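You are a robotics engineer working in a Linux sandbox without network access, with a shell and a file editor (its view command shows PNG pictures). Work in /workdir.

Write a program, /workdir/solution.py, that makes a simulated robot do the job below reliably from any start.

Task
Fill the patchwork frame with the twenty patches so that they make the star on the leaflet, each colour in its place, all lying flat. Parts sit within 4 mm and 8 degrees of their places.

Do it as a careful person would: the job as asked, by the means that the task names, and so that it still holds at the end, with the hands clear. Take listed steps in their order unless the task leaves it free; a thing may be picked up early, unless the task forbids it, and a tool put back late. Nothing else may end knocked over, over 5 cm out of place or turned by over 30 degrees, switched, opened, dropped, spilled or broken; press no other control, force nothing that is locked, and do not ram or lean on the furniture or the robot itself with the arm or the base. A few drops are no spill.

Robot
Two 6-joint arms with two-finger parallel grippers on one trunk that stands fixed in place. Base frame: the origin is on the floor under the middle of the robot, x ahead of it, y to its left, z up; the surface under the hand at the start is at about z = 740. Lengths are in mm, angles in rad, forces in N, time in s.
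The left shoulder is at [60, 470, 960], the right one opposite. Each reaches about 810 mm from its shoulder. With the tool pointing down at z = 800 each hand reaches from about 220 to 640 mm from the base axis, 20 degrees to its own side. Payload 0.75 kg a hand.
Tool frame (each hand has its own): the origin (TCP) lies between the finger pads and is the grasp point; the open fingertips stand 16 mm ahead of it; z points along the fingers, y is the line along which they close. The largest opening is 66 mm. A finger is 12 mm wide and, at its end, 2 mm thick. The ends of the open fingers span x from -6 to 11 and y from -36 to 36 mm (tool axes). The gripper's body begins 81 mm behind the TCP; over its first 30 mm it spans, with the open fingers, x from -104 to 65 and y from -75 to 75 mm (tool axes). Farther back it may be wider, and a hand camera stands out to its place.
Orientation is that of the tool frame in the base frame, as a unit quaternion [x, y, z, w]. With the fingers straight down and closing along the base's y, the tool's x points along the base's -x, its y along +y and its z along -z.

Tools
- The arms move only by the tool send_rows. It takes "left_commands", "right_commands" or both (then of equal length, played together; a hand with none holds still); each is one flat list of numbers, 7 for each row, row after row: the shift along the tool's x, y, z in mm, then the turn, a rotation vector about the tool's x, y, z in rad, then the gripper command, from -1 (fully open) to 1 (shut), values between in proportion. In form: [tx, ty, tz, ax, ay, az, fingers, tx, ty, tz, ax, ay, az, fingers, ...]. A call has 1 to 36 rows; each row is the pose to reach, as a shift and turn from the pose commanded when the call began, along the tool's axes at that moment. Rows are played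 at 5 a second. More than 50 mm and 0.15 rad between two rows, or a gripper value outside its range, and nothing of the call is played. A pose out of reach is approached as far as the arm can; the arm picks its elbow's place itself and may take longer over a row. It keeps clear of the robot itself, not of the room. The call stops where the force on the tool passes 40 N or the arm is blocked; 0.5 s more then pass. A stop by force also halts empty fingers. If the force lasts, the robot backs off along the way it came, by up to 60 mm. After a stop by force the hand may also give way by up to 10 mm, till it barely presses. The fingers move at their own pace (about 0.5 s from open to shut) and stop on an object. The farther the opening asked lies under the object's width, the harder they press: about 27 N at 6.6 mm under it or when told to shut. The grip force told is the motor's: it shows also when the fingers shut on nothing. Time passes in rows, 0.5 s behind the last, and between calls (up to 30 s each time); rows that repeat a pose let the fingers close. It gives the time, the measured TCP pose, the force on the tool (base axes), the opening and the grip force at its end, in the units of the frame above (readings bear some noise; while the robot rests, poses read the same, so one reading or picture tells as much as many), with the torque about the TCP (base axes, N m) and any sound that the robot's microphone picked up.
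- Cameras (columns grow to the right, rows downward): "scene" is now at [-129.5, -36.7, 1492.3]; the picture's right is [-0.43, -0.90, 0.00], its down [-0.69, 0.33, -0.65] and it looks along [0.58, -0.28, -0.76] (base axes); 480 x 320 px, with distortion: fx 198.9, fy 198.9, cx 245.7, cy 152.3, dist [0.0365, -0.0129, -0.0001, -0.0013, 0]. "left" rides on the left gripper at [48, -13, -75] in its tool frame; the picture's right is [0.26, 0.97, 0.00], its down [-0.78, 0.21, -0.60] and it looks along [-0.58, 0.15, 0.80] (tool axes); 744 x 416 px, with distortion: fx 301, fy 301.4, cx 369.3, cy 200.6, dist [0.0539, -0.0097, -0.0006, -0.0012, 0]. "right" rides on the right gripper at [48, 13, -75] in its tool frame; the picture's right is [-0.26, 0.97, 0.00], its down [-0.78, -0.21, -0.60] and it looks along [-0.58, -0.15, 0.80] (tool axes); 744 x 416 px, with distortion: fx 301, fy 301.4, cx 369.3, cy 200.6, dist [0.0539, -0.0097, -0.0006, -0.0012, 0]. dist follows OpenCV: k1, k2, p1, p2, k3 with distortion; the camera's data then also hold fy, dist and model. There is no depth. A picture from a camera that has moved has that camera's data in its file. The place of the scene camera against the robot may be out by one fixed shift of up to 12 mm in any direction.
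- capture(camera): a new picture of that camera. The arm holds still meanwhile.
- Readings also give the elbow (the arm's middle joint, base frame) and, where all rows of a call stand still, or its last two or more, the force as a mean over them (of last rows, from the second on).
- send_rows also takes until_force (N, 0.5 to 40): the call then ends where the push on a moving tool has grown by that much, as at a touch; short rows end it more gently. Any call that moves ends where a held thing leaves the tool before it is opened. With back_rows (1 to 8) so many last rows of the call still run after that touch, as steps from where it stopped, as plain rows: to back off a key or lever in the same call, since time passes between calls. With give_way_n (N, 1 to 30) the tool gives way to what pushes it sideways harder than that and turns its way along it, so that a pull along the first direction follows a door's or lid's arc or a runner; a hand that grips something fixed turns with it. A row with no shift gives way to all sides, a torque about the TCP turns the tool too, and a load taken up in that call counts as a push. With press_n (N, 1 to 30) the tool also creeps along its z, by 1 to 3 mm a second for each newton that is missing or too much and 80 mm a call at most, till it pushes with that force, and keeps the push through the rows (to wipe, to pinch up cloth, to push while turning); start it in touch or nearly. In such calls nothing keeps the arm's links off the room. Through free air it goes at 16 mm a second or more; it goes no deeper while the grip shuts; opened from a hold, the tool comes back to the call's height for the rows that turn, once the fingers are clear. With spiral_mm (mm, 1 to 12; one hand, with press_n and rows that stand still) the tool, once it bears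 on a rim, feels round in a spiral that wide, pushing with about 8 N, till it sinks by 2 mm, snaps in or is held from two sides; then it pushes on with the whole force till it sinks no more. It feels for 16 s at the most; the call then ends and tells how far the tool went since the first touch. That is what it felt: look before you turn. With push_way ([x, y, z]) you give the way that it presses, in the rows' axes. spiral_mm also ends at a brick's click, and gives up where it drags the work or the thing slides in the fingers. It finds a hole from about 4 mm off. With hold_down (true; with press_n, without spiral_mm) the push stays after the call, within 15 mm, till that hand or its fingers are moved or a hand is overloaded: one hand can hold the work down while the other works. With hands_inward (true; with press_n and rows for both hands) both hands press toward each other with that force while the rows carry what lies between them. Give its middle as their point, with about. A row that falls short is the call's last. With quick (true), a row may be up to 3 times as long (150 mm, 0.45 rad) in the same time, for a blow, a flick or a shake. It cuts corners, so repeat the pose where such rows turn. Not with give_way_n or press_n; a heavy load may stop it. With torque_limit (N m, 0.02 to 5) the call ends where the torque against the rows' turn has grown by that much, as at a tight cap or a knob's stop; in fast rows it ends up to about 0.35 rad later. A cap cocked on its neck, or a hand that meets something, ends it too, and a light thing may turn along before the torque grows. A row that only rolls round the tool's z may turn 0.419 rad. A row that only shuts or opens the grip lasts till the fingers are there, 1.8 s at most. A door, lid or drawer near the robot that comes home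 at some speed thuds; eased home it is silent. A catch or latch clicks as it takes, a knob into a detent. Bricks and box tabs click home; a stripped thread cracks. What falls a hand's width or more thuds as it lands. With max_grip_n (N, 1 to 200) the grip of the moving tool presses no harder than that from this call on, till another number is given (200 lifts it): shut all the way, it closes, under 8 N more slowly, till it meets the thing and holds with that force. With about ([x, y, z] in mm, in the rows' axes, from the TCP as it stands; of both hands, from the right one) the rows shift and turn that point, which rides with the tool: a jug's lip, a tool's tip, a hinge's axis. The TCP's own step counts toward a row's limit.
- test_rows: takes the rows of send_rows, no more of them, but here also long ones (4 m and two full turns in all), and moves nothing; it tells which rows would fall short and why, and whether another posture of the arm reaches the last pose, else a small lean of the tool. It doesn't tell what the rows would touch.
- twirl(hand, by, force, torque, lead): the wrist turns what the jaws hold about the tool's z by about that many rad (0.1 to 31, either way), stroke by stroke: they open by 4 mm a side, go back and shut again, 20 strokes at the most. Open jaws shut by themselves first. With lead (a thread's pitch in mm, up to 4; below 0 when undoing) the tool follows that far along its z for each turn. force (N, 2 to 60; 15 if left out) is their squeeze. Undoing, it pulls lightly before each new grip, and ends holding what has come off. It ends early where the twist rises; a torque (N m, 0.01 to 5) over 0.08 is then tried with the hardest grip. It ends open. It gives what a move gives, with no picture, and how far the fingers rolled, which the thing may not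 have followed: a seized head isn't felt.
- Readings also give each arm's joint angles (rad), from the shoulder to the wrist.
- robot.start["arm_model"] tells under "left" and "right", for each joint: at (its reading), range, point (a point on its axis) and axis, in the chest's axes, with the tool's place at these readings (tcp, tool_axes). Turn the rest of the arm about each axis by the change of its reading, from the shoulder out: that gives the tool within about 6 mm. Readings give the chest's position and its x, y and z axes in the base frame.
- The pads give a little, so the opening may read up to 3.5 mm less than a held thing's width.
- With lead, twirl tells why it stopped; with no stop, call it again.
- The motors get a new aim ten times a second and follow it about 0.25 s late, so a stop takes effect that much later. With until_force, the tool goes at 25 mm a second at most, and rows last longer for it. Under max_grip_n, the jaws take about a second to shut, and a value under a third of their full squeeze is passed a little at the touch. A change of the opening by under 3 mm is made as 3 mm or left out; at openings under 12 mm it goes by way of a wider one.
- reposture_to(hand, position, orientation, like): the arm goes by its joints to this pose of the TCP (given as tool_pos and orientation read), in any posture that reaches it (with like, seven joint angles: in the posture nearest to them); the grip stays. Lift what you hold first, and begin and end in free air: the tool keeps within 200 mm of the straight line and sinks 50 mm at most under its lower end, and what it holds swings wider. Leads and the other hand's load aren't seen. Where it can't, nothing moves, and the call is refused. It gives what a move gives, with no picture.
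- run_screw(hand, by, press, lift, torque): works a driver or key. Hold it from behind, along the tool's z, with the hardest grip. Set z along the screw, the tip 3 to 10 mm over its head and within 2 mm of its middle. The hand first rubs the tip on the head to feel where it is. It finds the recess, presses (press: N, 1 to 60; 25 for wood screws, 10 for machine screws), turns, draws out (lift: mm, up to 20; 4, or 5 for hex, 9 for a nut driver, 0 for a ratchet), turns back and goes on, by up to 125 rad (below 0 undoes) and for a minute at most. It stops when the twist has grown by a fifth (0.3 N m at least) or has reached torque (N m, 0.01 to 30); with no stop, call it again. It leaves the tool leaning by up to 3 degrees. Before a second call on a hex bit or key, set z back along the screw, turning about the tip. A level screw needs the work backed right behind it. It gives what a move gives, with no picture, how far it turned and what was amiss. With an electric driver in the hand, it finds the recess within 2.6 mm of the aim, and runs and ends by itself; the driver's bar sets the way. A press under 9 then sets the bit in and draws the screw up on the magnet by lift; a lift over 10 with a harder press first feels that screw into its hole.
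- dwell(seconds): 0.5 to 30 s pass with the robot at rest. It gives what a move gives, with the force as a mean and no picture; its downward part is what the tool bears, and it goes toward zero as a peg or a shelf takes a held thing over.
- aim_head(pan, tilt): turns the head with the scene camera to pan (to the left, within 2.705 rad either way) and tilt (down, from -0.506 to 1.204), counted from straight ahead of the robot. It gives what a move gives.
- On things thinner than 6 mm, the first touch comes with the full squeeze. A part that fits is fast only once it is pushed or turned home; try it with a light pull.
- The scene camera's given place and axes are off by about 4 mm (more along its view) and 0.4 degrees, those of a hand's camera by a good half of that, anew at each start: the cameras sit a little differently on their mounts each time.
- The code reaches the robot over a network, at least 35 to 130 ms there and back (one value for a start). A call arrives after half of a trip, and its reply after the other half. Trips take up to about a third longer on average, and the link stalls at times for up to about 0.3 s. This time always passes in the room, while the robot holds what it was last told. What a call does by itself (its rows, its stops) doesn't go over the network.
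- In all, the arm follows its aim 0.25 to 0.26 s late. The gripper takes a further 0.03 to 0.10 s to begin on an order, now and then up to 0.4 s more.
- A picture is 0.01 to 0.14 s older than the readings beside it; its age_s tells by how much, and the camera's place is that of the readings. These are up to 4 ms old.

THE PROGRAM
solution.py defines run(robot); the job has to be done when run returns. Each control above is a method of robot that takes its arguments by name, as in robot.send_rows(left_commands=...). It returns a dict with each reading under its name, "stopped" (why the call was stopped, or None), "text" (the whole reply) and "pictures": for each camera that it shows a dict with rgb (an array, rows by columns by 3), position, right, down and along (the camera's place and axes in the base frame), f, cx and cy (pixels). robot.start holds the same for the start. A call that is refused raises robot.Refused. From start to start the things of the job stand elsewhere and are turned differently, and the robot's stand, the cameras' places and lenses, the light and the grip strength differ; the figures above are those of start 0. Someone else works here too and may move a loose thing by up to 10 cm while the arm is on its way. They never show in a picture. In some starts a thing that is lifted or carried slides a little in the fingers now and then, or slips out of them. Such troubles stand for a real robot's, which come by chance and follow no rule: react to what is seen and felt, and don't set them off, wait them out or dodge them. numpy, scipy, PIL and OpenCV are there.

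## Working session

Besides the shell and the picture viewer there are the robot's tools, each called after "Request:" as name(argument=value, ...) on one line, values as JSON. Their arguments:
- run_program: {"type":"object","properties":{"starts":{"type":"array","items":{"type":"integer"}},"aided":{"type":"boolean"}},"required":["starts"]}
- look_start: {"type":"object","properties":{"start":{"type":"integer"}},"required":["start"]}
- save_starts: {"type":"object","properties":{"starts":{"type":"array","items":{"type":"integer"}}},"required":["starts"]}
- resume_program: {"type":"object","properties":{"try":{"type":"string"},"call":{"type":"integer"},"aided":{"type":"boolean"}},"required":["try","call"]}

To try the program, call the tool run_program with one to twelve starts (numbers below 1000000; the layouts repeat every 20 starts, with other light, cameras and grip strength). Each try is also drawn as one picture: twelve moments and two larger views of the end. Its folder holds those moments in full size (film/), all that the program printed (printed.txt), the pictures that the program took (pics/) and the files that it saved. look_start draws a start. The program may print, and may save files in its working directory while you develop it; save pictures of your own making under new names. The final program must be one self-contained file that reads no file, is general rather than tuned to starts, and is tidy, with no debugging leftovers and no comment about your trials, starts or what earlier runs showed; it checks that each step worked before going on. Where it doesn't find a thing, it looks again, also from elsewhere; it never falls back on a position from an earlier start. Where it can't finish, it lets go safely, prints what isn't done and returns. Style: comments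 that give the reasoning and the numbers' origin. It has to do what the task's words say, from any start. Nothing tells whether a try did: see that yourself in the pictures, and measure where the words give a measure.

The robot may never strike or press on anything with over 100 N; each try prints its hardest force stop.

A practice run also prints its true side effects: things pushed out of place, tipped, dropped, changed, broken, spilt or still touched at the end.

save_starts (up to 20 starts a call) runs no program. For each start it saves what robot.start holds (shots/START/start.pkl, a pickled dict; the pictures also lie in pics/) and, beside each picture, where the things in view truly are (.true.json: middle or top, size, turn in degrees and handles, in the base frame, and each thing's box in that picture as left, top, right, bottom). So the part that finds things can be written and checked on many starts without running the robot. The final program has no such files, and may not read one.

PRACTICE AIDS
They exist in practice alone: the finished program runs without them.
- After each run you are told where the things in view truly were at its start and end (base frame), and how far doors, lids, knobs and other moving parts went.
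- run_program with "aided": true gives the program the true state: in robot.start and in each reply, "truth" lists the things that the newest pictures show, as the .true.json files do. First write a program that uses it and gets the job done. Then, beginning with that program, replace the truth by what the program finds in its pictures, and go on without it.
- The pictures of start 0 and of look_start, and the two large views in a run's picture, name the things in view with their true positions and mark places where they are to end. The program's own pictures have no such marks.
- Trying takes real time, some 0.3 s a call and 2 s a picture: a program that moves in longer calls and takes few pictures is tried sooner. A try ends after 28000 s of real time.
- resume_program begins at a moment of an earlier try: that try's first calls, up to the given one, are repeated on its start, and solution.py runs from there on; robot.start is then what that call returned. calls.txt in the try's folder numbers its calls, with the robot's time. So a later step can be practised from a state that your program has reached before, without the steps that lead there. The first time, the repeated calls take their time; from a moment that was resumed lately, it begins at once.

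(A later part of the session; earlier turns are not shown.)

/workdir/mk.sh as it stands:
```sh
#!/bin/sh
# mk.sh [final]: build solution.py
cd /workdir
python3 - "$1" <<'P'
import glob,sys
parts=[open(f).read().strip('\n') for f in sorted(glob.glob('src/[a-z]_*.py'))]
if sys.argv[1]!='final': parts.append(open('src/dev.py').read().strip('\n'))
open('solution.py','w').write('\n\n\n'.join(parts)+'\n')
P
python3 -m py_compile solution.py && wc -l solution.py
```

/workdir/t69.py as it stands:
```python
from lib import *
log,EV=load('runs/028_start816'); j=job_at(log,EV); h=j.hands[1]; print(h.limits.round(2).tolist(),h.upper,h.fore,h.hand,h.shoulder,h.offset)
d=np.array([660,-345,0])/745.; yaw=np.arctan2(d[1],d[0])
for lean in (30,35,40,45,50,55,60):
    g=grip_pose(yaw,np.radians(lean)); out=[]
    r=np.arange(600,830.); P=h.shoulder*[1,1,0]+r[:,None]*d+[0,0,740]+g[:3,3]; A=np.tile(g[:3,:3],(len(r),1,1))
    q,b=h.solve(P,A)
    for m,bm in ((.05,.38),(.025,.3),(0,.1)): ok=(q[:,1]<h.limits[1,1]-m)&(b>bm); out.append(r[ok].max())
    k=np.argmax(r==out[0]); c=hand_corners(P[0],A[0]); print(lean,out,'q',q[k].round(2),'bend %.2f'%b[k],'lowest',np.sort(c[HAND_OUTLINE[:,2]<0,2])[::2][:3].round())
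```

```bash
cd /workdir; cat src/f_job.py
```

```text
# ----------------------------------------------------------------------------
# The job
# ----------------------------------------------------------------------------

# The knob is 13 mm wide: this leaves 5 mm on each side, and 4 mm to the next knobs in the star.
OPENING = 23.0
# How far a thing may be from where it is expected: x, y, z (mm) and the turns about them (rad).
ROUGHLY = np.array([8, 8, 8, 0.04, 0.04, 0.15])
ASKEW = np.array([6, 6, 8, 0.15, 0.15, 0.15])
LYING = np.array([5, 5, 1.0, 0.01, 0.01, 0.12])
SEATED = np.array([1.5, 1.5, 0.5, 0.005, 0.005, 0.04])
GRIPPED = np.array([3, 3, 1.0, 0.015, 0.015, 0.1])
FRAME_UNSEEN = np.array([20, 20, 20, 0.08, 0.08, 0.08])
FRAME_KNOWN = np.array([2, 2, 0.7, 0.003, 0.003, 0.012])


def lies_in(patch, place, period=2 * np.pi):
    """Is the patch so near a place in the frame that it can be slid there?"""
    return patch.flat and patch.distance(place) < 7 and abs(wrap(yaw_of(patch.place) - yaw_of(place), period)) < 0.25


class Setback(Exception):
    """A step did not work out; the job goes on from what is seen then."""


class FrameMoved(Setback):
    """The frame has to be found again."""


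class Impossible(Exception):
    """The job cannot be finished."""


class Job:
    def __init__(self, robot):
        self.robot = robot
        self.hands = [Hand(robot, side) for side in ("right", "left")]
        self.hand = self.hands[0]
        self.cells, self.patches = star(), []
        self.frame = self.table = None
        self.floor = FLOOR_Z
        self.held = self.in_hand = self.picked_from = None
        self.failed_yaws = {kind: [] for kind in KINDS}
        self.touch_ups = 0

    def use(self, hand):
        """Only one arm is over the table at a time."""
        if hand is not self.hand:
            self.hand.park()
        self.hand, hand.parked = hand, False

    def view_from(self, hand, stand):
        self.use(hand)
        hand.travel(stand, opening=FULL_OPENING)
        return hand.look()

    # -- Getting to know the table and the arms --------------------------------

    def overview(self):
        """The scene camera's picture and the frame in it, with both arms out of the way."""
        for hand in self.hands:
            hand.park()
        for pan in (None, -0.2, -0.7, 0.3):
            if pan is not None:
                self.robot.aim_head(pan=pan, tilt=0.9)
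            picture = Picture(self.robot.capture(camera="scene")["pictures"]["scene"])
            # The search spans the table, as far as the arms reach it.
            ahead = np.array([450.0, -100.0])
            picture.balance(picture.table_white(ahead, 400))
            frame, score = search_frame(picture, ahead, 350)
            if score > 0.2:
                return picture, frame
        raise Impossible("the frame is not in sight")

    def take_table(self, picture, frame):
        self.table = Table(picture, frame)
        for hand in self.hands:
            hand.table = self.table

    def locate_frame(self, picture):
        """Search the picture for the frame, keeping to the same side as its far one. It may
        have been moved by 100 mm."""
        place, score = search_frame(picture, self.frame[:2, 3], 130)
        place = flat_pose(*place[:3, 3], yaw_of(self.frame) + wrap(yaw_of(place) - yaw_of(self.frame), np.pi / 2))
        solids = [(solid, place @ inverse(self.frame) @ at) for solid, at in solids_of(self.in_frame())]
        fit = fit_frame(picture, place, FRAME_UNSEEN, (24, 14, 8, 4, 3), solids)
        if solids:
            # Patches hide most of the lines that tell its tilt, but by then that is known.
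            fit = fit_frame(picture, levelled(fit.place, self.floor), FRAME_KNOWN, (8, 5, 3), solids)
        level_sure = np.diag(fit.covariance)[3:].max() < 0.015 ** 2
        return fit if score > 0.3 and fit.share > 0.5 and fit.hits > (50 if solids else 80) and level_sure else None

    def detect(self, picture, kind, around=None, radius=240, flat=True):
        """Fits for the patches of a kind that show clearly and aren't known yet."""
        middle, found = (picture.place if around is None else around)[:2, 3], []
        known = [patch.place for patch in self.patches if patch.kind is kind]
        sigma, reaches = (ROUGHLY, (8, 5, 3)) if flat else (ASKEW, (12, 8, 5, 4, 3))
        for guesses in search_patches(picture, kind, middle, radius, known, flat):
            fit = max((fit_patch(picture, kind, guess, sigma, reaches, self.solids_near(guess, beyond=15))
                       for guess in guesses), key=Fit.merit)
            new = not any(patch.kind is kind and patch.clashes(Patch(kind, fit.place, flat)) for patch in self.patches)
            if new and is_sure(kind, fit) and self.table.room(fit.place[:3, 3]) > -40:
                found.append(fit)
        return sorted(found, key=Fit.merit, reverse=True)

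    def sightings(self, hand, picture):
        return [Sighting(hand, picture, fit, kind) for kind in KINDS for fit in self.detect(picture, kind)]

    def table_points(self, around, radius):
        """Points of the table to be looked at, one every 25 mm."""
        points = ground_grid((230, 740), (-650, 450), 25, TRAY_Z + THICK).reshape(-1, 3)
        near = np.linalg.norm(points[:, :2] - around[:2, 3], axis=1) < radius
        return points[near & (self.table.room(points) > -20)]

    def survey(self):
        """The hands are up to 25 mm and 6 degrees from where they are read, almost wholly through
        constant offsets in the joints. Looking at the frame and the patches from many postures
        gives those offsets and the places of all the things at once."""
        scene, rough = self.overview()
        self.take_table(scene, rough)
        of_patches = []
        for _ in range(3):
            self.frame, of_frame = rough, []
            for hand in self.hands:
                for stand in hand.calibration_views(rough, 8):
                    picture = self.view_from(hand, stand)
                    fit = self.locate_frame(picture)
                    of_frame += [Sighting(hand, picture, fit)] if fit else []
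                    of_patches += self.sightings(hand, picture)
            # The views only count if the frame has stayed where it was.
            scene, rough = self.overview()
            if len(of_frame) >= 4 and np.abs(difference(self.frame, rough) * [1, 1, 1, 0, 0, 100]).max() < 8:
                break
        else:
            raise Impossible("the hand cameras don't get a steady view of the frame")
        points = self.table_points(rough, 600)
        points = points[self.table.tray_depth(points) > -60] if len(self.table.trays) == 2 else points
        for hand in self.hands:
            for stand in hand.covering_views(points[(points[:, 1] - rough[1, 3]) * hand.shoulder[1] > 0], 300, 9):
                of_patches += self.sightings(hand, self.view_from(hand, stand))
        calibrate(self.hands, [of_frame], [FLOOR_Z])
        for _ in range(2):
            groups = group_sightings(of_patches)
            frame, *places = calibrate(self.hands, [of_frame] + groups, [FLOOR_Z] + [TRAY_Z] * len(groups))
        self.frame, self.floor = frame, frame[2, 3]
        for hand in self.hands:
            hand.calibrated = True
        # The scene camera may be out by a fixed shift, which the frame gives away.
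        scene.place[:2, 3] += (self.frame - rough)[:2, 3]
        self.take_table(scene, self.frame)
        for group, place in sorted(zip(groups, places), key=lambda entry: -len(entry[0])):
            kind = group[0].kind
            if sum(patch.kind is kind for patch in self.patches) < sum(cell.kind is kind for cell in self.cells):
                self.note(Patch(kind, self.resting(place)))
            else:
                self.table.keep_off(place)

    # -- Keeping track of things -----------------------------------------------

    def frame_distance(self, place):
        return from_middle(self.frame, place[:3, 3])

    def in_frame(self):
        return [patch for patch in self.patches if self.frame_distance(patch.place) < INNER and patch is not self.held]

    def resting(self, place):
        """The pose of a patch that lies flat there."""
        return levelled(place, self.table.level(place[:3, 3], self.frame))

    def solids_near(self, place, beyond):
        near = [patch for patch in self.patches if beyond < patch.distance(place) < 75]
        return solids_of(near) + (rim_solids(self.frame) if self.frame_distance(place) < 130 else [])

    def note(self, patch):
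        """Enter a patch that was seen, in place of any that was thought to lie there."""
        self.patches = [other for other in self.patches if not other.clashes(patch)] + [patch]
        self.table.make_room(patch.place)

    def refit(self, picture, patch, sigma, spread=np.inf):
        resting = patch.flat and patch is not self.held
        prior = self.resting(patch.place) if resting else patch.place
        solids = [entry for entry in self.solids_near(prior, beyond=-1) if entry[1] is not patch.place]
        fit = track_patch(picture, patch.kind, prior, sigma, solids)
        if patch is self.held and fit.share < 0.8:
            # It may hang 3 to 5 mm lower. The camera looks nearly that way, so only a much better fit tells.
            lower = track_patch(picture, patch.kind, raised(prior, -4), sigma, solids)
            fit = lower if lower.merit() > 2.5 * fit.merit() else fit
        sure = is_sure(patch.kind, fit, patch is self.held) and fit.spread() < spread
        if sure:
            patch.place = fit.place
        return sure

    def confirm(self, picture, patch):
        """Measure a patch that lies under the hand. If it doesn't lie as expected, look for it."""
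        if self.refit(picture, patch, LYING if patch.flat else ASKEW):
            return
        self.patches.remove(patch)
        for flat in (True, False):
            for fit in self.detect(picture, patch.kind, patch.place, 30, flat):
                found = Patch(patch.kind, fit.place, flat)
                if self.refit(picture, found, LYING if flat else ASKEW):
                    self.note(found)
                    raise Setback(f"a {patch.kind.name} patch has shifted")
        self.hunt_near(patch)
        raise Setback(f"a {patch.kind.name} patch is not where it was")

    def lose(self, patch):
        self.patches.remove(patch)
        self.hunt_near(patch)

    def hunt_near(self, patch):
        """Someone may have moved it by 100 mm, or it has fallen within that distance."""
        self.hunt(patch.kind, patch.place, (50, 140))

    def hunt(self, kind, around, radii):
        """Look for a patch that is missing, in widening circles, till one turns up. If none lies
        flat, go through the pictures again for one that lies askew."""
        pictures = []
        for radius in radii:
            points = self.table_points(around, radius)
            for hand in sorted(self.hands, key=lambda hand: np.linalg.norm(hand.shoulder - around[:3, 3])):
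                for stand in hand.covering_views(points, 230 + radius / 3, 2 + radius // 40):
                    pictures.append(self.view_from(hand, stand))
                    if fits := self.detect(pictures[-1], kind):
                        self.note(Patch(kind, self.resting(fits[0].place)))
                        return True
        fits = [fit for picture in pictures for fit in self.detect(picture, kind, flat=False)]
        if fits:
            self.note(Patch(kind, max(fits, key=Fit.merit).place, flat=False))
        return bool(fits)

    def move_frame(self, place):
        for patch in self.in_frame():
            patch.place = place @ inverse(self.frame) @ patch.place
        self.frame = place

    def follow_frame(self, picture):
        """Measure the frame, if enough of it shows."""
        solids = solids_of(self.in_frame() + ([self.held] if self.held else []))
        fit = fit_frame(picture, levelled(self.frame, self.floor), FRAME_KNOWN, (8, 5, 3), solids)
        seen = fit.share > 0.4 and fit.hits > 25
        if seen:
            self.move_frame(fit.place)
        return seen

    def watch_frame(self, picture, around):
        """Follow the frame, and the patches in it near a place. Where they hide too much
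        of it, they show in its stead that it hasn't moved."""
        seen = self.follow_frame(picture)
        near = [patch for patch in self.in_frame() if patch.flat and patch.distance(around) < 62]
        if sum(self.refit(picture, patch, SEATED) for patch in near) < 2 and not seen:
            raise FrameMoved("the frame is not where it was")

    def find_frame_again(self):
        for count in (3, 8):
            for hand in self.hands:
                for stand in hand.calibration_views(self.frame, count):
                    fit = self.locate_frame(self.view_from(hand, stand))
                    if fit:
                        return self.move_frame(levelled(fit.place, self.floor))
        raise Impossible("the frame has moved out of the hand cameras' sight")

    # -- Deciding what to do next ------------------------------------------------

    def way_in(self, cell, patches):
        """Where to lower a patch beside those that lie in the frame, and how much play it has there."""
        to_frame = inverse(self.frame)
        others = [patch.kind.corners(to_frame @ patch.place) for patch in patches
                  if patch.distance(self.frame @ cell.place) < 75]
        return widest_way_in(cell.kind.corners(cell.packed), others)

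    def seated(self):
        """The patch in each filled cell. One that crowds an empty cell is to be laid again."""
        seated, empty = {}, list(self.cells)
        for cell, patch in itertools.product(self.cells, self.patches):
            if patch.kind is cell.kind and cell in empty and lies_in(patch, self.frame @ cell.place, cell.kind.period):
                empty.remove(cell)
                if (deviation(cell.kind, patch.place, self.frame @ cell.place) < cell.tolerance()).all():
                    seated[cell] = patch

        def crowding(cell):
            shift, turn = deviation(cell.kind, seated[cell].place, self.frame @ cell.packed)
            # Its corners are some 25 mm from the knob.
            return shift + 25 * turn - cell.touch_ups / 2

        for cell in empty:
            beside = [other for other in seated if np.linalg.norm((other.place - cell.place)[:2, 3]) < 46]
            # 0.8 mm of play is as much as the arm needs; less will do where touching up brings no more.
            wanted = 0.8 / (1 + sum(other.touch_ups for other in beside) / 3)
            if beside and self.way_in(cell, seated.values())[1] < wanted:
                del seated[max(beside, key=crowding)]
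        return seated

    def best_move(self, patch, cells):
        """The cheapest way to one of the cells, straight or by a put-down for a new grip."""
        others = [other for other in self.patches if other is not patch]
        ends = [(self.frame @ cell.packed @ pose(rz(turn)), cell) for cell in cells if cell.kind is patch.kind
< truncated lines 298-337 >
...mbda move: move.cost)

    # -- Handling ---------------------------------------------------------------

    def take(self, patch, grip):
        """Grip the knob. The arm may arrive 6 mm off, so it first lines up just above the knob."""
        hand = self.hand

        def tool_over(height):
            place = levelled(patch.place, patch.place[2, 3]) if patch.flat else patch.place
            return place @ pose(position=(0, 0, height)) @ grip

        hand.travel(tool_over(max(CARRY_Z - patch.place[2, 3], 37)), opening=OPENING)
        self.confirm(hand.look(), patch)
        hand.travel(tool_over(TALL - FACE + 3), stride=12)
        hand.settle(tool_over(TALL - FACE + 3), GRIP_POINT, across=1.8, height=3.0)
        hand.settle(tool_over(0), GRIP_POINT, across=1.2, height=1.0)
        hand.fingers(0)
        if not self.has_knob():
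            raise Setback("the fingers missed the knob")
        self.held, self.picked_from = patch, tool_over(0) @ inverse(grip)
        self.in_hand = inverse(hand.tool) @ self.picked_from
        # Shutting draws the knob to the middle between the fingers.
        self.in_hand[1, 3] = 0

    def rise(self, height):
        """Straight up, till a patch in the fingers would be at this height."""
        tool = self.hand.tool
        self.hand.travel(raised(tool, height - (tool @ self.in_hand)[2, 3]), stride=12)

    def has_knob(self):
        """The 13 mm knob reads as about 11 between the soft pads."""
        return self.hand.opening == 0 and 8 < self.hand.width < 15

    def watch_held(self, picture, closely=True):
        """Measure how the patch sits in the fingers. Its tilt shows too faintly to be taken over."""
        self.held.place = expected = self.hand.tool @ self.in_hand
        if not self.has_knob():
            raise Setback("the patch has slipped out of the fingers")
        if not self.refit(picture, self.held, GRIPPED) and closely:
            raise Setback("the patch has slid in the fingers")
        self.in_hand = moved_by(self.in_hand, difference(expected, self.held.place) * [1, 1, 1, 0, 0, 1])

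    def tool_for(self, place):
        return place @ inverse(self.in_hand)

    def held_miss(self, place):
        """Where the held patch is against a place, by the readings."""
        return (self.hand.tool @ self.in_hand - place)[:3, 3]

    def in_cell(self, place, shift=(0, 0), height=0.0):
        """A pose in the frame's coordinates, shifted and raised, in the base frame."""
        return levelled(self.frame, self.frame[2, 3]) @ pose(position=(*shift, height)) @ place

    def watch_cell(self, goal):
        """The frame, the neighbours and the held patch, all in one picture."""
        picture = self.hand.look()
        self.held.place = self.hand.tool @ self.in_hand
        self.watch_frame(picture, self.in_cell(goal))
        self.watch_held(picture)

    def insert(self, cell, turn):
        """Lower the patch where it has most play: the arm comes to rest up to 1 mm off, and the
        gaps of the finished star are no wider than that."""
        hand, goal = self.hand, cell.packed @ pose(rz(turn))
        others = [patch for patch in self.patches if patch is not self.held]
        hand.travel(self.tool_for(self.in_cell(goal, self.way_in(cell, others)[0], CARRY_Z - FLOOR_Z)))
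        for _ in range(4):
            hand.travel(self.tool_for(self.in_cell(goal, self.way_in(cell, others)[0], TALL + 1)), stride=10)
            self.watch_cell(goal)
            shift, play = self.way_in(cell, others)
            if play < 0:
                raise Setback("a cell has become too narrow")
            hand.settle(self.tool_for(self.in_cell(goal, shift, FACE + 6)), self.in_hand[:3, 3],
                        across=np.clip(play / 3, 0.6, 1.2), height=3.0)
            # On the rim it would stand 7 mm high, on a neighbour 12.
            if self.lower_to(self.in_cell(goal, shift, 2.5), within=3.3):
                return
        raise Setback("a patch doesn't go into its cell")

    def lower_to(self, place, within):
        """Does the held patch get down to a place? Friction may cut a go short."""
        for _ in range(3):
            self.hand.nudge(self.tool_for(place), self.in_hand[:3, 3])
            if self.held_miss(place)[2] < within:
                return True
        return False

    def put_down(self, place):
        try:
            self.hand.travel(self.tool_for(levelled(place, CARRY_Z)))
            self.watch_held(self.hand.look(), closely=False)
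            self.hand.travel(self.tool_for(raised(place, 2)), stride=12)
            # If it has slid down the fingers unseen, it touches 5 mm early; on another patch, 12.
            if not self.lower_to(place, within=3) and self.held_miss(place)[2] > 8:
                raise Setback("something is in the way of a patch")
        except (Setback, Stopped):
            self.table.keep_off(place)
            raise
        self.let_go()

    def let_go(self):
        """Open, rise, and see where the patch has come to lie."""
        hand, patch = self.hand, self.held
        patch.place, patch.flat = self.resting(hand.tool @ self.in_hand), True
        hand.fingers(OPENING)
        self.held = None
        self.rise(CARRY_Z)
        picture = hand.look()
        if self.frame_distance(patch.place) < INNER:
            self.watch_frame(picture, patch.place)
        self.confirm(picture, patch)

    def carry_out(self, move):
        hand, patch, cell = move.hand, move.patch, move.cell
        self.use(hand)
        self.failed_yaws[patch.kind].append(yaw_and_lean(move.grip[:3, :3])[0])
        self.take(patch, move.grip)
        if not cell:
            # The corner of a tilted patch may hang down by 20 mm.
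            self.rise(CARRY_Z if patch.flat else CARRY_Z + 20)
            self.put_down(move.place)
        else:
            turn = yaw_of(inverse(self.frame @ cell.packed) @ move.place)
            last = len(self.in_frame()) == len(self.cells) - 1
            goal = (cell.place if last else cell.packed) @ pose(rz(turn))
            if lies_in(patch, move.place):
                cell.touch_ups += 1
                self.touch_ups += 1
                self.watch_cell(goal)
            else:
                self.rise(CARRY_Z)
                self.watch_held(hand.look())
                self.insert(cell, turn)
            # It slides to its place just clear of the floor.
            hand.settle(self.tool_for(self.in_cell(goal, height=1.0)), self.in_hand[:3, 3], across=0.7, height=1.5)
            self.let_go()
        self.failed_yaws[patch.kind].clear()

    def spot_for_held(self):
        """The nearest free spot that the hand reaches with the grip it has."""
        hand, patch = self.hand, self.held
        others = [other for other in self.patches if other is not patch]
        spots, free = free_spots(self.table, self.frame, others, patch.kind)
        tools = self.tool_for(spots[free])
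        position, axes = tools[:, :3, 3], tools[:, :3, :3]
        spots = spots[free][hand.within_reach(position, axes, slack=2) & (hand.room(position, axes) > 15)]
        return min(spots, key=lambda spot: patch.distance(spot) + 30 * abs(wrap(yaw_of(spot) - yaw_of(patch.place))),
                   default=self.picked_from)

    def recover(self):
        """After a setback: rise, and put down what is still held or look for what has been lost."""
        hand, patch = self.hand, self.held
        hand.fingers(hand.opening)
        if patch:
            patch.place = hand.tool @ self.in_hand
        if not self.has_knob():
            self.held = None
            hand.fingers(max(OPENING, hand.opening))
        hand.travel(raised(hand.tool, max(0, CARRY_Z + 25 - hand.tool[2, 3])), stride=15)
        if self.held:
            self.put_down(self.spot_for_held())
        elif patch:
            self.lose(patch)

    def inspect(self):
        """Measure all the patches in the frame afresh, against the rim in the same picture. One view
        is good to 0.5 mm from 190 mm and to 1 mm from 240, so each patch gets the mean of two or
        more, from as near as can be. True if the star is complete."""
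        self.touch_ups = 0
        views, eyes = {patch: 0 for patch in self.in_frame() if patch.flat}, []
        for farthest, hand in itertools.product((190, 210, 240), self.hands):
            due = np.array([patch.place[:3, 3] for patch in views if views[patch] < 2])
            for stand in hand.covering_views(due, farthest, 4, eyes) if len(due) else []:
                picture = self.view_from(hand, stand)
                eyes.append(picture.place[:3, 3])
                for patch in views if self.follow_frame(picture) else []:
                    before = patch.place
                    near = np.linalg.norm(before[:3, 3] - eyes[-1]) < farthest + 10
                    # A view that shows only one side of a patch doesn't count.
                    if near and self.refit(picture, patch, 2 * SEATED, spread=1.0):
                        views[patch] += 1
                        patch.place = moved_by(before, difference(before, patch.place) / views[patch])
        if not any(views.values()):
            raise FrameMoved("the filled frame is not where it was")
        unseen = [patch for patch in views if not views[patch]]
        for patch in unseen:
            self.lose(patch)
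        return not unseen and len(self.seated()) == len(self.cells)

    # -- Bringing the frame within reach ------------------------------------------

    def reaches_cells(self, frame):
        """Is there a grip for every cell? A square may be laid at any quarter turn, which only renames its grips."""
        costs = grip_costs(self.hands, [frame @ cell.packed for cell in self.cells])
        return np.isfinite(costs).any(axis=(1, 2, 3)).all()

    def shift_into_reach(self):
        """The shortest shift that brings all the cells within reach, clear of trays and patches."""
        outline = ground_grid((-OUTER, OUTER + 1), (-OUTER, OUTER + 1), OUTER / 4, 0).reshape(-1, 3)
        loose = [patch for patch in self.patches if patch not in self.in_frame()]
        for shift in sorted(ground_grid((-120, 81), (-60, 61), 10, 0).reshape(-1, 3), key=np.linalg.norm)[1:]:
            goal = pose(position=shift) @ self.frame
            swept = np.vstack([carry(self.frame, outline) + share * shift for share in (0.5, 1)])
            clear = self.table.tray_depth(swept).max() < -3 and all(
                from_middle(goal, patch.place[:3, 3]) > OUTER + 25 for patch in loose)
            # The soft arm lets the frame lag by up to 10 mm.
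            if clear and self.reaches_cells(pose(position=-10 * shift / np.linalg.norm(shift)) @ goal):
                return shift
        raise Impossible("the frame is out of reach and there is no room to shift it")

    def shift_frame(self, shift):
        """Where someone has put the frame out of the arms' reach, draw it back by its rim."""
        # The fingers close across the rim, with their tips 2 mm over the floor.
        rims = [self.frame @ pose(rz(turn)) @ flat_pose((INNER + OUTER) / 2, 0, 0.8 - FACE, 0)
                for turn in np.arange(4) * np.pi / 2]
        rims = [rim for rim in rims if all(patch.distance(rim) > 55 for patch in self.patches)]
        costs = grip_costs(self.hands, rims) + grip_costs(self.hands, pose(position=shift) @ rims) if rims else np.inf
        costs = np.where(np.abs(np.cos(YAWS)) < 0.01, costs, np.inf)
        if not np.isfinite(costs).any():
            raise Impossible("the frame is out of reach and its rim cannot be gripped")
        rim, hand, lean, yaw = np.unravel_index(costs.argmin(), costs.shape)
        grip, hand = inverse(self.frame) @ rims[rim] @ GRIPS[lean, yaw], self.hands[hand]
        self.use(hand)
        hand.travel(raised(self.frame @ grip, 45), opening=2 * OPENING)
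        self.watch_frame(hand.look(), self.frame @ grip)
        target = levelled(self.frame, self.frame[2, 3]) @ grip
        hand.travel(raised(target, 1), stride=12)
        hand.settle(target, GRIP_POINT, across=1.5, height=1.0)
        hand.fingers(0)
        hand.travel(pose(position=shift) @ hand.tool, stride=6)
        hand.fingers(2 * OPENING)
        hand.travel(raised(hand.tool, 45), stride=12)
        self.find_frame_again()

    # -- The whole job --------------------------------------------------------------

    def do(self):
        self.survey()
        trouble, in_a_row = None, 0
        # Twenty patches, a new grip for half of them, and twice as many tries again to spare.
        for _ in range(100):
            try:
                if trouble:
                    self.recover()
                    if isinstance(trouble, FrameMoved):
                        self.find_frame_again()
                    trouble = None
                if not self.reaches_cells(self.frame):
                    self.shift_frame(self.shift_into_reach())
                # When touch-ups add up, a measurement may be off rather than a patch: look first.
                elif self.touch_ups < 2 and (move := self.next_move()):
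                    self.carry_out(move)
                elif self.inspect():
                    return
                in_a_row = 0
            except (Setback, Stopped) as setback:
                trouble, in_a_row = trouble if isinstance(trouble, FrameMoved) else setback, in_a_row + 1
                # By then the grips from all round a patch have been tried.
                if in_a_row == 12:
                    raise Impossible(f"{setback}, and trying again doesn't help") from setback
        raise Impossible("too many tries have failed")

    def stand_down(self):
        """Leave nothing in the fingers and the arms clear of the table."""
        for attempt in range(6):
            with contextlib.suppress(Setback, Stopped):
                if self.held and attempt >= 3:
                    # No free spot has taken the patch: set it down on whatever is under it.
                    with contextlib.suppress(Stopped):
                        self.lower_to(self.resting(self.hand.tool @ self.in_hand), within=3)
                    self.let_go()
                elif self.held or self.hand.tool[2, 3] < CARRY_Z:
                    self.recover()
                for hand in self.hands:
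                    hand.park()
                return

    def missing(self):
        seated = self.seated() if self.patches else {}
        names = [cell.kind.name for cell in self.cells if cell not in seated]
        return ", ".join(f"{names.count(kind.name)} {kind.name}" for kind in KINDS if kind.name in names)


def run(robot):
    job = Job(robot)
    try:
        job.do()
        print("The star is complete.")
    except (Impossible, Stopped) as reason:
        print(f"Not done: {reason}. Patches not in place: {job.missing() or 'unknown'}.")
    finally:
        job.stand_down()
```

```bash
cd /workdir; sed -n 1,215p src/a_arm.py
```

```text
"""Fill the patchwork frame with its twenty patches so that they make the star on the leaflet.

The arms are soft and read their pose up to 25 mm off, while a patch has about 1 mm of play. So:

1. The frame and the patches are looked at from many postures, which locates them and calibrates both arms.
2. The patches are laid in the leaflet's order, each by its knob. Just before one is lowered, a single picture
   measures it in the fingers together with the frame and its neighbours.
3. Each step is checked. After a slip, or where a thing has been moved, the job goes on from what is seen then.
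4. At the end the whole star is measured afresh, and what is off is touched up.

Lengths are in mm and angles in rad. Poses are 4 x 4 matrices, in the robot's base frame unless said otherwise.
"""

import contextlib
import itertools

import cv2
import numpy as np
from scipy.ndimage import gaussian_filter1d
from scipy.optimize import least_squares
from scipy.spatial import ConvexHull
from scipy.spatial.distance import pdist
from scipy.spatial.transform import Rotation


# ----------------------------------------------------------------------------
# Geometry
# ----------------------------------------------------------------------------

def turn_about(axis, angle):
    """Rotation matrices about x, y or z (axis 0, 1, 2) for any array of angles."""
    angle = np.asarray(angle, float)
    i, j = (axis + 1) % 3, (axis + 2) % 3
    m = np.zeros(angle.shape + (3, 3))
    m[..., axis, axis] = 1
    m[..., i, i] = m[..., j, j] = np.cos(angle)
    m[..., j, i] = np.sin(angle)
    m[..., i, j] = -np.sin(angle)
    return m


def rz(angle):
    return turn_about(2, angle)


def ry(angle):
    return turn_about(1, angle)


def exp_rot(vector):
    return Rotation.from_rotvec(vector).as_matrix()


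def log_rot(matrix):
    return Rotation.from_matrix(matrix).as_rotvec()


def apply(matrix, vector):
    return np.einsum("...ij,...j->...i", matrix, np.asarray(vector, float))


def wrap(angle, period=2 * np.pi):
    return (angle + period / 2) % period - period / 2


def pose(rotation=np.eye(3), position=(0, 0, 0)):
    m = np.eye(4)
    m[:3, :3] = rotation
    m[:3, 3] = position
    return m


def inverse(m):
    return pose(m[:3, :3].T, -m[:3, :3].T @ m[:3, 3])


def carry(m, points):
    return np.asarray(points, float) @ m[:3, :3].T + m[:3, 3]


def flat_pose(x, y, z, yaw):
    return pose(rz(yaw), (x, y, z))


def levelled(m, z):
    return flat_pose(m[0, 3], m[1, 3], z, yaw_of(m))


def raised(m, by):
    return pose(position=(0, 0, by)) @ m


def yaw_of(m):
    return np.arctan2(m[1, 0] - m[0, 1], m[0, 0] + m[1, 1])


def tool_axes(yaw, lean):
    """Tool pointing down, closing line level. The camera looks towards `yaw`;
    a positive lean swings the fingers towards the camera's side, which puts the
    camera on top."""
    return rz(yaw) @ ry(np.pi + np.asarray(lean, float))


def yaw_and_lean(axes):
    yaw = np.arctan2(-axes[0, 1], axes[1, 1])
    along = rz(-yaw) @ axes[:, 2]
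    return yaw, np.arctan2(-along[0], -along[2])


# ----------------------------------------------------------------------------
# One arm: kinematics and motion
# ----------------------------------------------------------------------------

JOINTS = [0, 1, 3, 4, 5, 6]      # the third of the seven listed joints is fixed
FULL_OPENING = 66.0
# Half width of each joint's friction band without load (rad), from steps to and fro.
FRICTION = np.array([4.5, 2.1, 2.8, 2.5, 2.9, 5.2]) * 1e-3
# Hand cameras in the tool frame, as the robot reports them (position, rotation vector).
MOUNT = {"right": ([47.6, 12.7, -74.8], [-0.447, -0.583, 1.760]),
         "left": ([47.7, -12.4, -74.6], [-0.5445, -0.419, 1.265])}
# Corners of the gripper's bracket, camera housing and finger rail (mm, tool frame).
HAND_OUTLINE = np.array([(x, side * y, z) for side in (-1, 1) for x, y, z in (
    (-104, 25, -92), (-110, 25, -112), (65, 35, -65), (65, 35, -110), (20, 75, -65), (-20, 75, -65),
    (8, 5, 16), (0, 45, -200))], float)
# The trunk's foot, which the robot won't let the hand meet: its front and top (mm), mapped with test_rows.
BODY_FRONT, BODY_TOP = 180.0, 930.0


def droop(q):
    """How far the shoulder and the elbow rest below their aim under the arm's weight (rad):
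    it goes with how far the upper arm and the forearm stand out. Their friction grows by half of it."""
    upper, fore = np.sin(q[1]), np.sin(q[1] + q[2])
    return np.array([0, 13.7 * upper + 13.3 * fore, 10 * fore, 0, 0, 0]) * 1e-3


def hand_corners(position, axes):
    return position[..., None, :] + HAND_OUTLINE @ np.swapaxes(axes, -1, -2)


class Stopped(Exception):
    """A move ended early, on a force or an obstacle, or it was refused."""


class Arm:
    """Joint angles here are in a common sign convention for both arms. `q` is
    what the motors read; the links truly stand at q + offset, on a base that is
    shifted and tilted by `stand`."""

    def __init__(self, robot, side):
        self.robot, self.side = robot, side
        self._take_model(robot.start)
        self.given_mount = pose(exp_rot(MOUNT[side][1]), MOUNT[side][0])
        self.offset, self.stand = np.zeros(6), np.eye(4)
        self.mount = self.given_mount.copy()
        self._read(robot.start)
        self.opening = FULL_OPENING
        self.friction, self.weight = FRICTION.copy(), 1.0
        self.doubt = np.diag(np.r_[np.zeros(6), np.full(6, 1e-3), 0.15] ** 2)
        self._resync()

    def _take_model(self, start):
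        """Unwind the given model to its zero pose, where the arm stands straight
        up with axes z, y, y, z, y, z, and read the link lengths off it."""
        model = start["arm_model"][self.side]
        points, axes = np.array(model["point"])[JOINTS], np.array(model["axis"])[JOINTS]
        m, straight, self.sign = np.eye(4), [], np.ones(6)
        for i, angle in enumerate(np.array(model["at"])[JOINTS]):
            straight.append(carry(m, points[i]))
            self.sign[i] = np.sign((m[:3, :3] @ axes[i])[[2, 1, 1, 2, 1, 2][i]])
            r = exp_rot(-angle * axes[i] / np.linalg.norm(axes[i]))
            m = m @ pose(r, points[i] - r @ points[i])
        self.shoulder = straight[1] + start["chest position"]
        self.upper = (straight[2] - straight[1]) * [1, 0, 1]
        self.fore = straight[4][2] - straight[2][2]
        self.hand = carry(m, model["tcp"])[2] - straight[4][2]
        self.limits = np.sort(np.array(model["range"])[JOINTS] * self.sign[:, None], axis=1)

    def forward(self, q):
        q = np.asarray(q, float)
        upper = rz(q[..., 0]) @ ry(q[..., 1])
        fore = upper @ ry(q[..., 2])
        axes = fore @ rz(q[..., 3]) @ ry(q[..., 4]) @ rz(q[..., 5])
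        m = np.zeros(q.shape[:-1] + (4, 4))
        m[..., :3, :3] = axes
        m[..., :3, 3] = (self.shoulder + upper @ self.upper + fore[..., 2] * self.fore
                         + axes[..., 2] * self.hand)
        m[..., 3, 3] = 1
        return m

    def solve(self, position, axes):
        """Elbow-up motor angles for any array of tool poses, and the elbow's bend."""
        position, axes = carry(inverse(self.stand), position), self.stand[:3, :3].T @ axes
        wrist = position - axes[..., 2] * self.hand - self.shoulder
        out, up = np.hypot(wrist[..., 0], wrist[..., 1]), wrist[..., 2]
        a, b, d = np.linalg.norm(self.upper), self.fore, np.hypot(out, up)
        crank = np.arctan2(self.upper[0], self.upper[2])
        bend = np.arccos(np.clip((d * d - a * a - b * b) / (2 * a * b), -1, 1))
        q1 = np.arctan2(wrist[..., 1], wrist[..., 0])
        q2 = np.arctan2(out, up) - np.arctan2(b * np.sin(bend), a + b * np.cos(bend)) - crank
        q3 = bend + crank
        m = np.swapaxes(rz(q1) @ ry(q2 + q3), -1, -2) @ axes
        q = np.stack([q1, q2, q3, np.arctan2(m[..., 1, 2], m[..., 0, 2]),
                      np.arccos(np.clip(m[..., 2, 2], -1, 1)),
                      np.arctan2(m[..., 2, 1], -m[..., 2, 0])], axis=-1) - self.offset
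        return q, bend

    def within_reach(self, position, axes, slack=1.0):
        """3 to 5 degrees inside the limits, to leave room for friction and small corrections,
        with the elbow bent by 20 degrees or more and the wrist off its singular line."""
        q, bend = self.solve(position, axes)
        margin = slack * np.array([0.05, 0.05, 0.05, 0.05, 0.05, 0.1])
        inside = (q > self.limits[:, 0] + margin) & (q < self.limits[:, 1] - margin)
        return (inside.all(axis=-1) & (bend > 0.25 + 0.13 * slack) & (q[..., 4] > 0.4) & (np.abs(q[..., 3]) < 1.4)
                & (self.body_room(q) > 8 * slack))
```

```bash
cd /workdir; sed -n 295,340p src/f_job.py; cat lib.py | tail -50
```

```text
        """The cheapest way to one of the cells, straight or by a put-down for a new grip."""
        others = [other for other in self.patches if other is not patch]
        ends = [(self.frame @ cell.packed @ pose(rz(turn)), cell) for cell in cells if cell.kind is patch.kind
                if self.way_in(cell, others)[1] > 0 or patch.distance(self.frame @ cell.place) < 6
                for turn in np.arange(0, 6.2, patch.kind.period)]
        ends = [end for end in ends if lies_in(patch, end[0])] or ends
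        finish, moves, failed = np.zeros((1, len(self.hands), *GRIPS.shape[:2])), [], self.failed_yaws[patch.kind]
        if ends:
            places, cells = zip(*ends)
            finish = grip_costs(self.hands, places)
        # One that lies askew is first laid flat somewhere, to be gripped more exactly.
        if ends and patch.flat:
            moves.append(cheapest_move(self.hands, patch, places, cells, finish, failed))
        if not moves or moves[0].cost > REGRIP_COST + 1:
            spots, free = free_spots(self.table, self.frame, others, patch.kind)
            if free.any():
                through = spot_costs(self.hands, spots, free, finish.min(axis=0))
                # Of spots that are equally good, a near one is better.
                through += np.linalg.norm((spots[free] - patch.place)[:, :2, 3], axis=1)[:, None, None, None] / 1000
                moves.append(cheapest_move(self.hands, patch, spots[free], [None] * free.sum(), through, failed))
        return min(moves, key=lambda move: move.cost, default=None)

    def next_move(self):
        """What lies askew or astray in the frame comes first, then the leaflet's steps in their order."""
        seated = self.seated()
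        empty = [cell for cell in self.cells if cell not in seated]
        if not empty:
            return None
        loose = [patch for patch in self.patches if patch not in seated.values()]
        due = ([patch for patch in loose if not patch.flat]
               or [patch for patch in loose if self.frame_distance(patch.place) < OUTER + 10])
        if not due:
            step = next(step for step in STEPS if any(cell.kind in step for cell in empty))
            kinds = [kind for kind in step if any(cell.kind is kind for cell in empty)]
            due = [patch for patch in loose if patch.kind in kinds]
            if not due:
                if not self.hunt(kinds[0], self.frame, (200, 650)):
                    raise Impossible(f"a {kinds[0].name} patch is nowhere to be seen")
                return self.next_move()
        moves = [move for patch in due if (move := self.best_move(patch, empty)) and np.isfinite(move.cost)]
        if not moves:
            raise Impossible(f"a {due[0].kind.name} patch or its cell is out of reach")
        return min(moves, key=lambda move: move.cost)

    # -- Handling ---------------------------------------------------------------

    p=Picture(told); p.balance(p.table_white(np.array([450,-130]),400)); return p
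class Replay:
    def __init__(s,start): s.start=start; s.next=None
    def capture(s,camera): return s.next
def pictures(run,cal=None,tags=None):
    """yields (tag, hand, picture, truth) of a Spy log"""
    log=pickle.load(open(run+'/log.pkl','rb')); R=Replay(log[0][2]); H={s:Hand(R,s) for s in ('right','left')}
    if cal is None: cal=pickle.load(open(run+'/out.pkl','rb'))
    for s,h in H.items():
        if s in cal: h.offset,h.mount,h.white=cal[s]; h.calibrated=True
    for tag,kw,r in log[1:]:
        if 'right_width' in r:
            for h in H.values(): h._read(r)
        if tag.startswith('capture') and kw['camera']!='scene' and (tags is None or tag.split(':')[1] in tags):
            R.next=r; h=H[kw['camera']]; yield tag.split(':')[1],h,h.look(),r.get('truth')
CAL7={'right':(np.array([17,12,-9,-50,29,19])/1e3,pose(exp_rot([7.2e-3,1.2e-3,.1e-3])@exp_rot(MOUNT['right'][1]),np.array(MOUNT['right'][0])+[-3.1,.07,1.4]),None)}
COLS={'green':(0,255,0),'cream':(255,255,255),'pink':(255,0,255),'blue':(255,128,0),'yellow':(0,255,255),'red':(0,0,255)}
def draw(im,p,kind,place,c=None,w=1):
    for s in (kind.body,KNOB): cv2.polylines(im,[cv2.convexHull((np.clip(p.pixels(carry(place,s.corners)),-3e3,3e3)*16).astype(np.int32))],True,c or COLS[kind.name],w,cv2.LINE_AA,4)
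def true_place(t):
    """pose of a patch (my convention) from a truth entry"""
    m=flat_pose(*t['centre'][:2],t['foot_top_z'][0],np.radians(t['yaw'])); n=t['name']
    if n.startswith('large'): return m@flat_pose(0,3.4,0,np.pi/2),LARGE
    if n.startswith('small'): return m@flat_pose(-7.3,-7.3,0,0),SMALL
    return m,SQUARE
FILES=[]
def load(run):
    FILES[:]=sorted((f for f in glob.glob(run+'/pics/*.png') if not os.path.basename(f).startswith('000')),key=lambda f:int(os.path.basename(f).split('_')[0]))
    log,EV=pickle.load(open(run+'/log2.pkl','rb')); return log,dict(EV)
def unpack(r):
    def rgb(x): return cv2.imread(FILES[x-1])[...,::-1].copy() if isinstance(x,int) else cv2.imdecode(x,1) if x.ndim<3 else x
    r=dict(r); r['pictures']={c:{**p,'rgb':rgb(p['rgb'])} for c,p in r['pictures'].items()}; return r
KIND={k.name:k for k in KINDS}
def picture_at(log,EV,i):
    """hand, picture, snapshot for capture call i"""
    R=Replay(log[0][2]); side=log[i][1]['camera']; h=Hand(R,side); s=EV[i] if i in EV else EV[min(EV)]
    h.offset,h.mount,h.white,h.stand=(*s['cal'][side],np.eye(4))[:4]; h.whites=[h.white]; h.calibrated=True
    h._read([r for _,_,r in log[:i] if side+'_width' in r][-1]); R.next=unpack(log[i][2]); return h,h.look(),s
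def shot(log,EV,i,model=True):
    h,p,s=picture_at(log,EV,i); im=show(p.colour*230)
    if model:
        for k,(n,pl) in enumerate(s['patches']):
            if k==s['held']: pl=h.tool@s['in_hand']
            if carry(inverse(p.place),pl[:3,3])[2]>40: draw(im,p,KIND[n],pl)
    cv2.putText(im,str(i),(8,20),0,.6,(0,0,255),2); return im
def job_at(log,EV,i=None):
    """a Job in the state of snapshot i"""
    s=EV[max(EV) if i is None else i]; j=Job(Replay(log[0][2])); T=Table.__new__(Table); T.__dict__.update(EV[min(EV)]['table']); j.table=T
    for h in j.hands: h.offset,h.mount,w,h.stand=s['cal'][h.side]; h.whites=[w]; h.calibrated=True; h.table=T
    j.frame=s['frame']; j.floor=j.frame[2,3]; j.patches=[Patch(KIND[n],p) for n,p in s['patches']]; return j
```

```bash
cd /workdir; export OMP_NUM_THREADS=1 OPENBLAS_NUM_THREADS=1; sed -i 's/yaw=np.arctan2(d\[1\],d\[0\])/yaw=np.arctan2(d[1],d[0])+np.pi/' t69.py; python3 t69.py; sed -n 215,413p src/a_arm.py
```

```text
[[-3.05, 3.05], [-1.82, 1.22], [0.03, 3.11], [-3.05, 3.05], [-1.83, 2.2], [-3.05, 3.05]] [ 59.58  -0.   299.99] 299.95977734188773 199.74613711149357 [ 60.1 470.  960. ] [ 0.02  0.    0.   -0.05  0.02 -0.03]
30 [np.float64(696.0), np.float64(699.0), np.float64(702.0)] q [-0.5   1.17  0.68  0.06  0.75  3.17] bend 0.49 lowest [796. 811. 815.]
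35 [np.float64(708.0), np.float64(712.0), np.float64(715.0)] q [-0.5   1.17  0.72  0.06  0.62  3.17] bend 0.53 lowest [784. 797. 810.]
40 [np.float64(719.0), np.float64(723.0), np.float64(727.0)] q [-0.5   1.17  0.75  0.06  0.5   3.17] bend 0.56 lowest [771. 782. 804.]
45 [np.float64(727.0), np.float64(732.0), np.float64(736.0)] q [-0.5   1.17  0.8   0.06  0.36  3.17] bend 0.61 lowest [758. 768. 798.]
50 [np.float64(734.0), np.float64(739.0), np.float64(743.0)] q [-0.5   1.17  0.84  0.06  0.23  3.17] bend 0.65 lowest [745. 753. 792.]
55 [np.float64(737.0), np.float64(743.0), np.float64(748.0)] q [-0.5   1.17  0.9   0.06  0.08  3.16] bend 0.71 lowest [732. 739. 785.]
60 [np.float64(738.0), np.float64(744.0), np.float64(749.0)] q [-0.5   1.17  0.96  3.18  0.02  0.05] bend 0.77 lowest [719. 724. 779.]

    def body_room(self, q):
        """How far the hand stays in front of the trunk's foot; the robot goes by the motor angles."""
        tool = self.forward(q)
        corners = hand_corners(tool[..., :3, 3], tool[..., :3, :3])
        return (corners[..., 0] - BODY_FRONT + 3 * np.maximum(corners[..., 2] - BODY_TOP, 0)).min(axis=-1)

    def jacobian(self, q, point=(0, 0, 0)):
        """Shift of a point of the tool and turn of the tool, per joint."""
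        h = 1e-5
        m = self.forward(np.vstack([q, q + h * np.eye(6)]))
        p = m[:, :3, :3] @ np.asarray(point, float) + m[:, :3, 3]
        return np.hstack([p[1:] - p[0], log_rot(m[1:, :3, :3] @ m[0, :3, :3].T)]).T / h

    def match(self, q, tool, turn_sigma):
        """The angles are told to 1 mrad only (0.5 mm at the hand), poses more
        finely: adjust q to a pose that was told."""
        now = self.forward(q)
        weight = 1 / np.array([0.05] * 3 + [turn_sigma] * 3)
        miss = np.r_[tool[:3, 3] - now[:3, 3], log_rot(tool[:3, :3] @ now[:3, :3].T)] * weight
        j = self.jacobian(q) * weight[:, None]
        return q + np.linalg.solve(j.T @ j + np.eye(6) / 2e-3 ** 2, j.T @ miss)

    def _read(self, reply):
        told = pose(Rotation.from_quat(reply[self.side + "_orientation"]).as_matrix(),
                    reply[self.side + "_tool_pos"])
        q = np.array(reply[self.side + "_joint angles"])[JOINTS] * self.sign
        self.q = self.match(q, told, 1e-3)
        self.width = reply[self.side + "_width"]

    def _resync(self):
        """The robot's commanded pose is not told; after a stop it is about where
        the arm stands."""
        self.commanded = self.q - self.weight * droop(self.q)
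        self.doubt[:6], self.doubt[:, :6] = 0, 0
        self.doubt[:6, :6] = np.diag(np.repeat([2, 4e-3], 3) ** 2)

    def tool_at(self, q):
        return self.stand @ self.forward(q + self.offset)

    @property
    def tool(self):
        return self.tool_at(self.q)

    def _play(self, aims, opening):
        """Command a list of joint angles, one a row; steps too long for a row are split."""
        self.opening = self.opening if opening is None else opening
        path = [self.commanded]
        for aim in aims:
            step = inverse(self.forward(path[-1])) @ self.forward(aim)
            parts = max(np.linalg.norm(step[:3, 3]) / 46, np.linalg.norm(log_rot(step[:3, :3])) / 0.14)
            path += list(np.linspace(path[-1], aim, int(parts) + 2)[1:])
        poses, first = self.forward(path), 1
        while first < len(path):
            # Rows are relative to the call's start: keep each call under half a turn.
            origin, rows = inverse(self.forward(self.commanded)), []
            for i in range(first, min(first + 36, len(path))):
                step = origin @ poses[i]
                turn = log_rot(step[:3, :3])
                if rows and np.linalg.norm(turn) > 2.8:
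                    break
                rows += [*step[:3, 3], *turn, 1 - 2 * self.opening / FULL_OPENING]
            first += len(rows) // 7
            try:
                reply = self.robot.send_rows(**{self.side + "_commands": [float(v) for v in rows]})
            except self.robot.Refused as refusal:
                raise Stopped(refusal) from refusal
            self._read(reply)
            self.commanded = path[first - 1]
            if reply["stopped"] or any("out of reach" in key for key in reply):
                self._resync()
                raise Stopped(reply["stopped"] or "out of reach")

    def _aim(self, q, way):
        """What to command for joints that are to stop at q, arriving from the given sides."""
        load = self.weight * droop(q)
        return q - load + way * (self.friction + load / 2)

    def _learn(self, target, way):
        """Where the joints have stopped tells, through a Kalman filter, the error of the pose that
        is taken to be commanded, the friction of each joint and the weight of the arm."""
        tool = self.forward(target)
        lever = np.cross(np.eye(3), tool[:3, 3] - self.shoulder).T
        per_shift = np.linalg.inv(self.jacobian(target))
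        per_error = per_shift @ np.block([[np.eye(3), lever], [np.zeros((3, 3)), np.eye(3)]])
        slopes = np.c_[per_error, -np.diag(way), droop(target) * (1 - way / 2)][way != 0]
        # Each move ends off by about 0.6 mm and 1.3 mrad at the tool, and 1.6 mrad in each joint.
        scatter = per_shift[way != 0] * np.repeat([0.6, 1.3e-3], 3)
        spread = slopes @ self.doubt @ slopes.T + scatter @ scatter.T + 1.6e-3 ** 2 * np.eye(len(slopes))
        miss = (self.q - target)[way != 0]
        # A miss beyond five standard deviations means that the hand has touched something.
        if len(miss) and miss @ np.linalg.solve(spread, miss) < 25:
            gain = self.doubt @ slopes.T @ np.linalg.inv(spread)
            error, friction, weight = np.split(gain @ miss, [6, 12])
            self.doubt -= gain @ slopes @ self.doubt
            self.commanded = self.commanded + per_error @ error
            self.friction += friction
            self.weight += weight[0]

    def drive(self, path, opening=None):
        """Follow motor angles. Each joint is led by its friction; at the end the
        command returns to the middle of the band, so that nothing creeps on."""
        path = np.vstack([self.q, path])
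        steps = np.diff(path, axis=0)
        way, aims = np.zeros(6), []
        for target, step in zip(path[1:], steps):
            way = np.where(np.abs(step) > 1e-4, np.sign(step), way)
            aims.append(self._aim(target, way))
        self._play(aims + [aims[-1]] * 2 + [self._aim(path[-1], 0)], opening)
        # Only joints that have gone some way, without turning back, have surely reached the band's edge.
        lately = np.abs(path[-1] - path[max(0, len(path) - 5)])
        self._learn(path[-1], way * (lately > 0.02) * (lately >= 0.8 * np.abs(steps[-4:]).sum(axis=0)))

    def _cylinder(self, tool):
        """Radius and bearing from the shoulder, height, spin of the hand against
        that bearing, and lean. Paths straight in these never wind the last joint
        past its end."""
        out = tool[:3, 3] - self.shoulder
        bearing = np.arctan2(out[1], out[0])
        yaw, lean = yaw_and_lean(tool[:3, :3])
        roll = self.solve(tool[:3, 3], tool[:3, :3])[0][5] + self.offset[5]
        return np.array([np.hypot(out[0], out[1]), bearing, tool[2, 3],
                         -roll + wrap(yaw - bearing + roll), lean])

    def _from_cylinder(self, c):
        position = np.stack([self.shoulder[0] + c[:, 0] * np.cos(c[:, 1]),
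                             self.shoulder[1] + c[:, 0] * np.sin(c[:, 1]), c[:, 2]], axis=1)
        return position, tool_axes(c[:, 1] + c[:, 3], c[:, 4])

    def too_far(self, position, axes):
        """Where a path has to be drawn in towards the shoulder."""
        q, bend = self.solve(position, axes)
        return (bend < 0.27) | (q[:, 1] > self.limits[1, 1] - 0.02)

    def route(self, stops, start=None, stride=36.0):
        """Motor angles along a path through tool poses, at most `stride` mm and
        0.11 rad a row, slower at the end."""
        start = self.tool if start is None else start
        path = []
        for a, b in zip([start] + stops[:-1], stops):
            ca, cb = self._cylinder(a), self._cylinder(b)
            c = ca + np.linspace(0, 1, 200)[:, None] * (cb - ca)
            for _ in range(60):
                position, axes = self._from_cylinder(c)
                too_far = self.too_far(position, axes)
                if not too_far.any():
                    break
                c[too_far, 0] -= 3
            # The little that yaw and lean do not describe is blended in along the way.
            rest = [log_rot(m[:3, :3] @ r.T) for m, r in ((a, axes[0]), (b, axes[-1]))]
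            axes = exp_rot(rest[0] + np.linspace(0, 1, 200)[:, None] * (rest[1] - rest[0])) @ axes
            # A hand that turns near the trunk swings out to pass it.
            room = self.body_room(self.solve(position, axes)[0])
            position[:, 0] += np.maximum(min(room[0], room[-1], 15) - room, 0)
            turns = np.linalg.norm(log_rot(axes[1:] @ np.swapaxes(axes[:-1], 1, 2)), axis=1)
            length = np.r_[0, np.cumsum(np.maximum(
                np.linalg.norm(np.diff(position, axis=0), axis=1) / stride, turns / 0.11))]
            marks = np.linspace(0, length[-1], int(length[-1]) + 2)[1:]
            if b is stops[-1] and length[-1] > 0.3:
                marks = np.insert(marks, -1, marks[-1] - 0.25 * marks[0])
            picks = np.minimum(np.searchsorted(length, marks - 1e-9), 199)
            path += list(self.solve(position[picks], axes[picks])[0])
        return np.clip(path, self.limits[:, 0] + 0.025, self.limits[:, 1] - 0.025)

    def travel(self, *stops, opening=None, stride=36.0):
        self.drive(self.route(list(stops), stride=stride), opening)

    def nudge(self, target, point, hold_height=False, stride=4.0):
        """Bring a point of the tool to its place at `target` with few joints. The
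        shoulder's pitch gives the height and the wrist the rest: the wrist's
        friction band is 1 mm at the fingertips against 3 mm for the big joints,
        and 1 mm sideways costs only a quarter degree of lean."""
        now = self.tool
        miss = np.r_[carry(target, point) - carry(now, point), log_rot(target[:3, :3] @ now[:3, :3].T)]
        j = self.jacobian(self.q + self.offset, point)
        rows, joints = ([0, 1, 5], [3, 4, 5]) if hold_height else ([0, 1, 2, 5], [1, 3, 4, 5])
        step = np.zeros(6)
        step[joints] = np.linalg.solve(j[np.ix_(rows, joints)], miss[rows])
        if np.linalg.norm((miss - j @ step)[3:5]) > 0.017:
            step = np.linalg.solve(j, miss)
        step[np.abs(step) < [4e-4, 4e-4, 4e-4, 5e-4, 5e-4, 3e-3]] = 0
        count = int(max(np.linalg.norm(miss[:3]) / stride, np.abs(step).max() / 0.06)) + 1
        path = self.q + np.linspace(0, 1, count + 1)[1:, None] * step
        self.drive(np.clip(path, self.limits[:, 0] + 0.015, self.limits[:, 1] - 0.015))

    def settle(self, target, point, across, height):
        """Nudge until the readings put the point within the tolerances. They widen with each
        try: every nudge is a new throw, and the last one should not be a bad one."""
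        for ease in np.arange(1, 3, 0.2):
            now = self.tool
            miss = np.abs(carry(target, point) - carry(now, point)) / ease
            twist = abs(log_rot(target[:3, :3] @ now[:3, :3].T)[2]) / ease
            if np.hypot(*miss[:2]) < across and miss[2] < height and twist < 0.02 * across:
                return
            self.nudge(target, point, hold_height=miss[2] < height)

    def fingers(self, opening):
        """Three rows give the fingers their half second."""
        self._play([self.commanded] * 3, opening)
```

```bash
cd /workdir; for i in $(seq 1 55); do if ! pgrep -f "psim.py moved" >/dev/null; then break; fi; sleep 10; done; cat psim2.out
```

```text
(no output)
```

```bash
cd /workdir; ./mk.sh final; awk 'length>120' solution.py | wc -l; grep -n -i "truth\|open(\|pickle\|dev\b" solution.py | head; cp solution.py solution_029.py; rm -rf src_029; cp -r src src_029
```

```text
2025 solution.py
0
```

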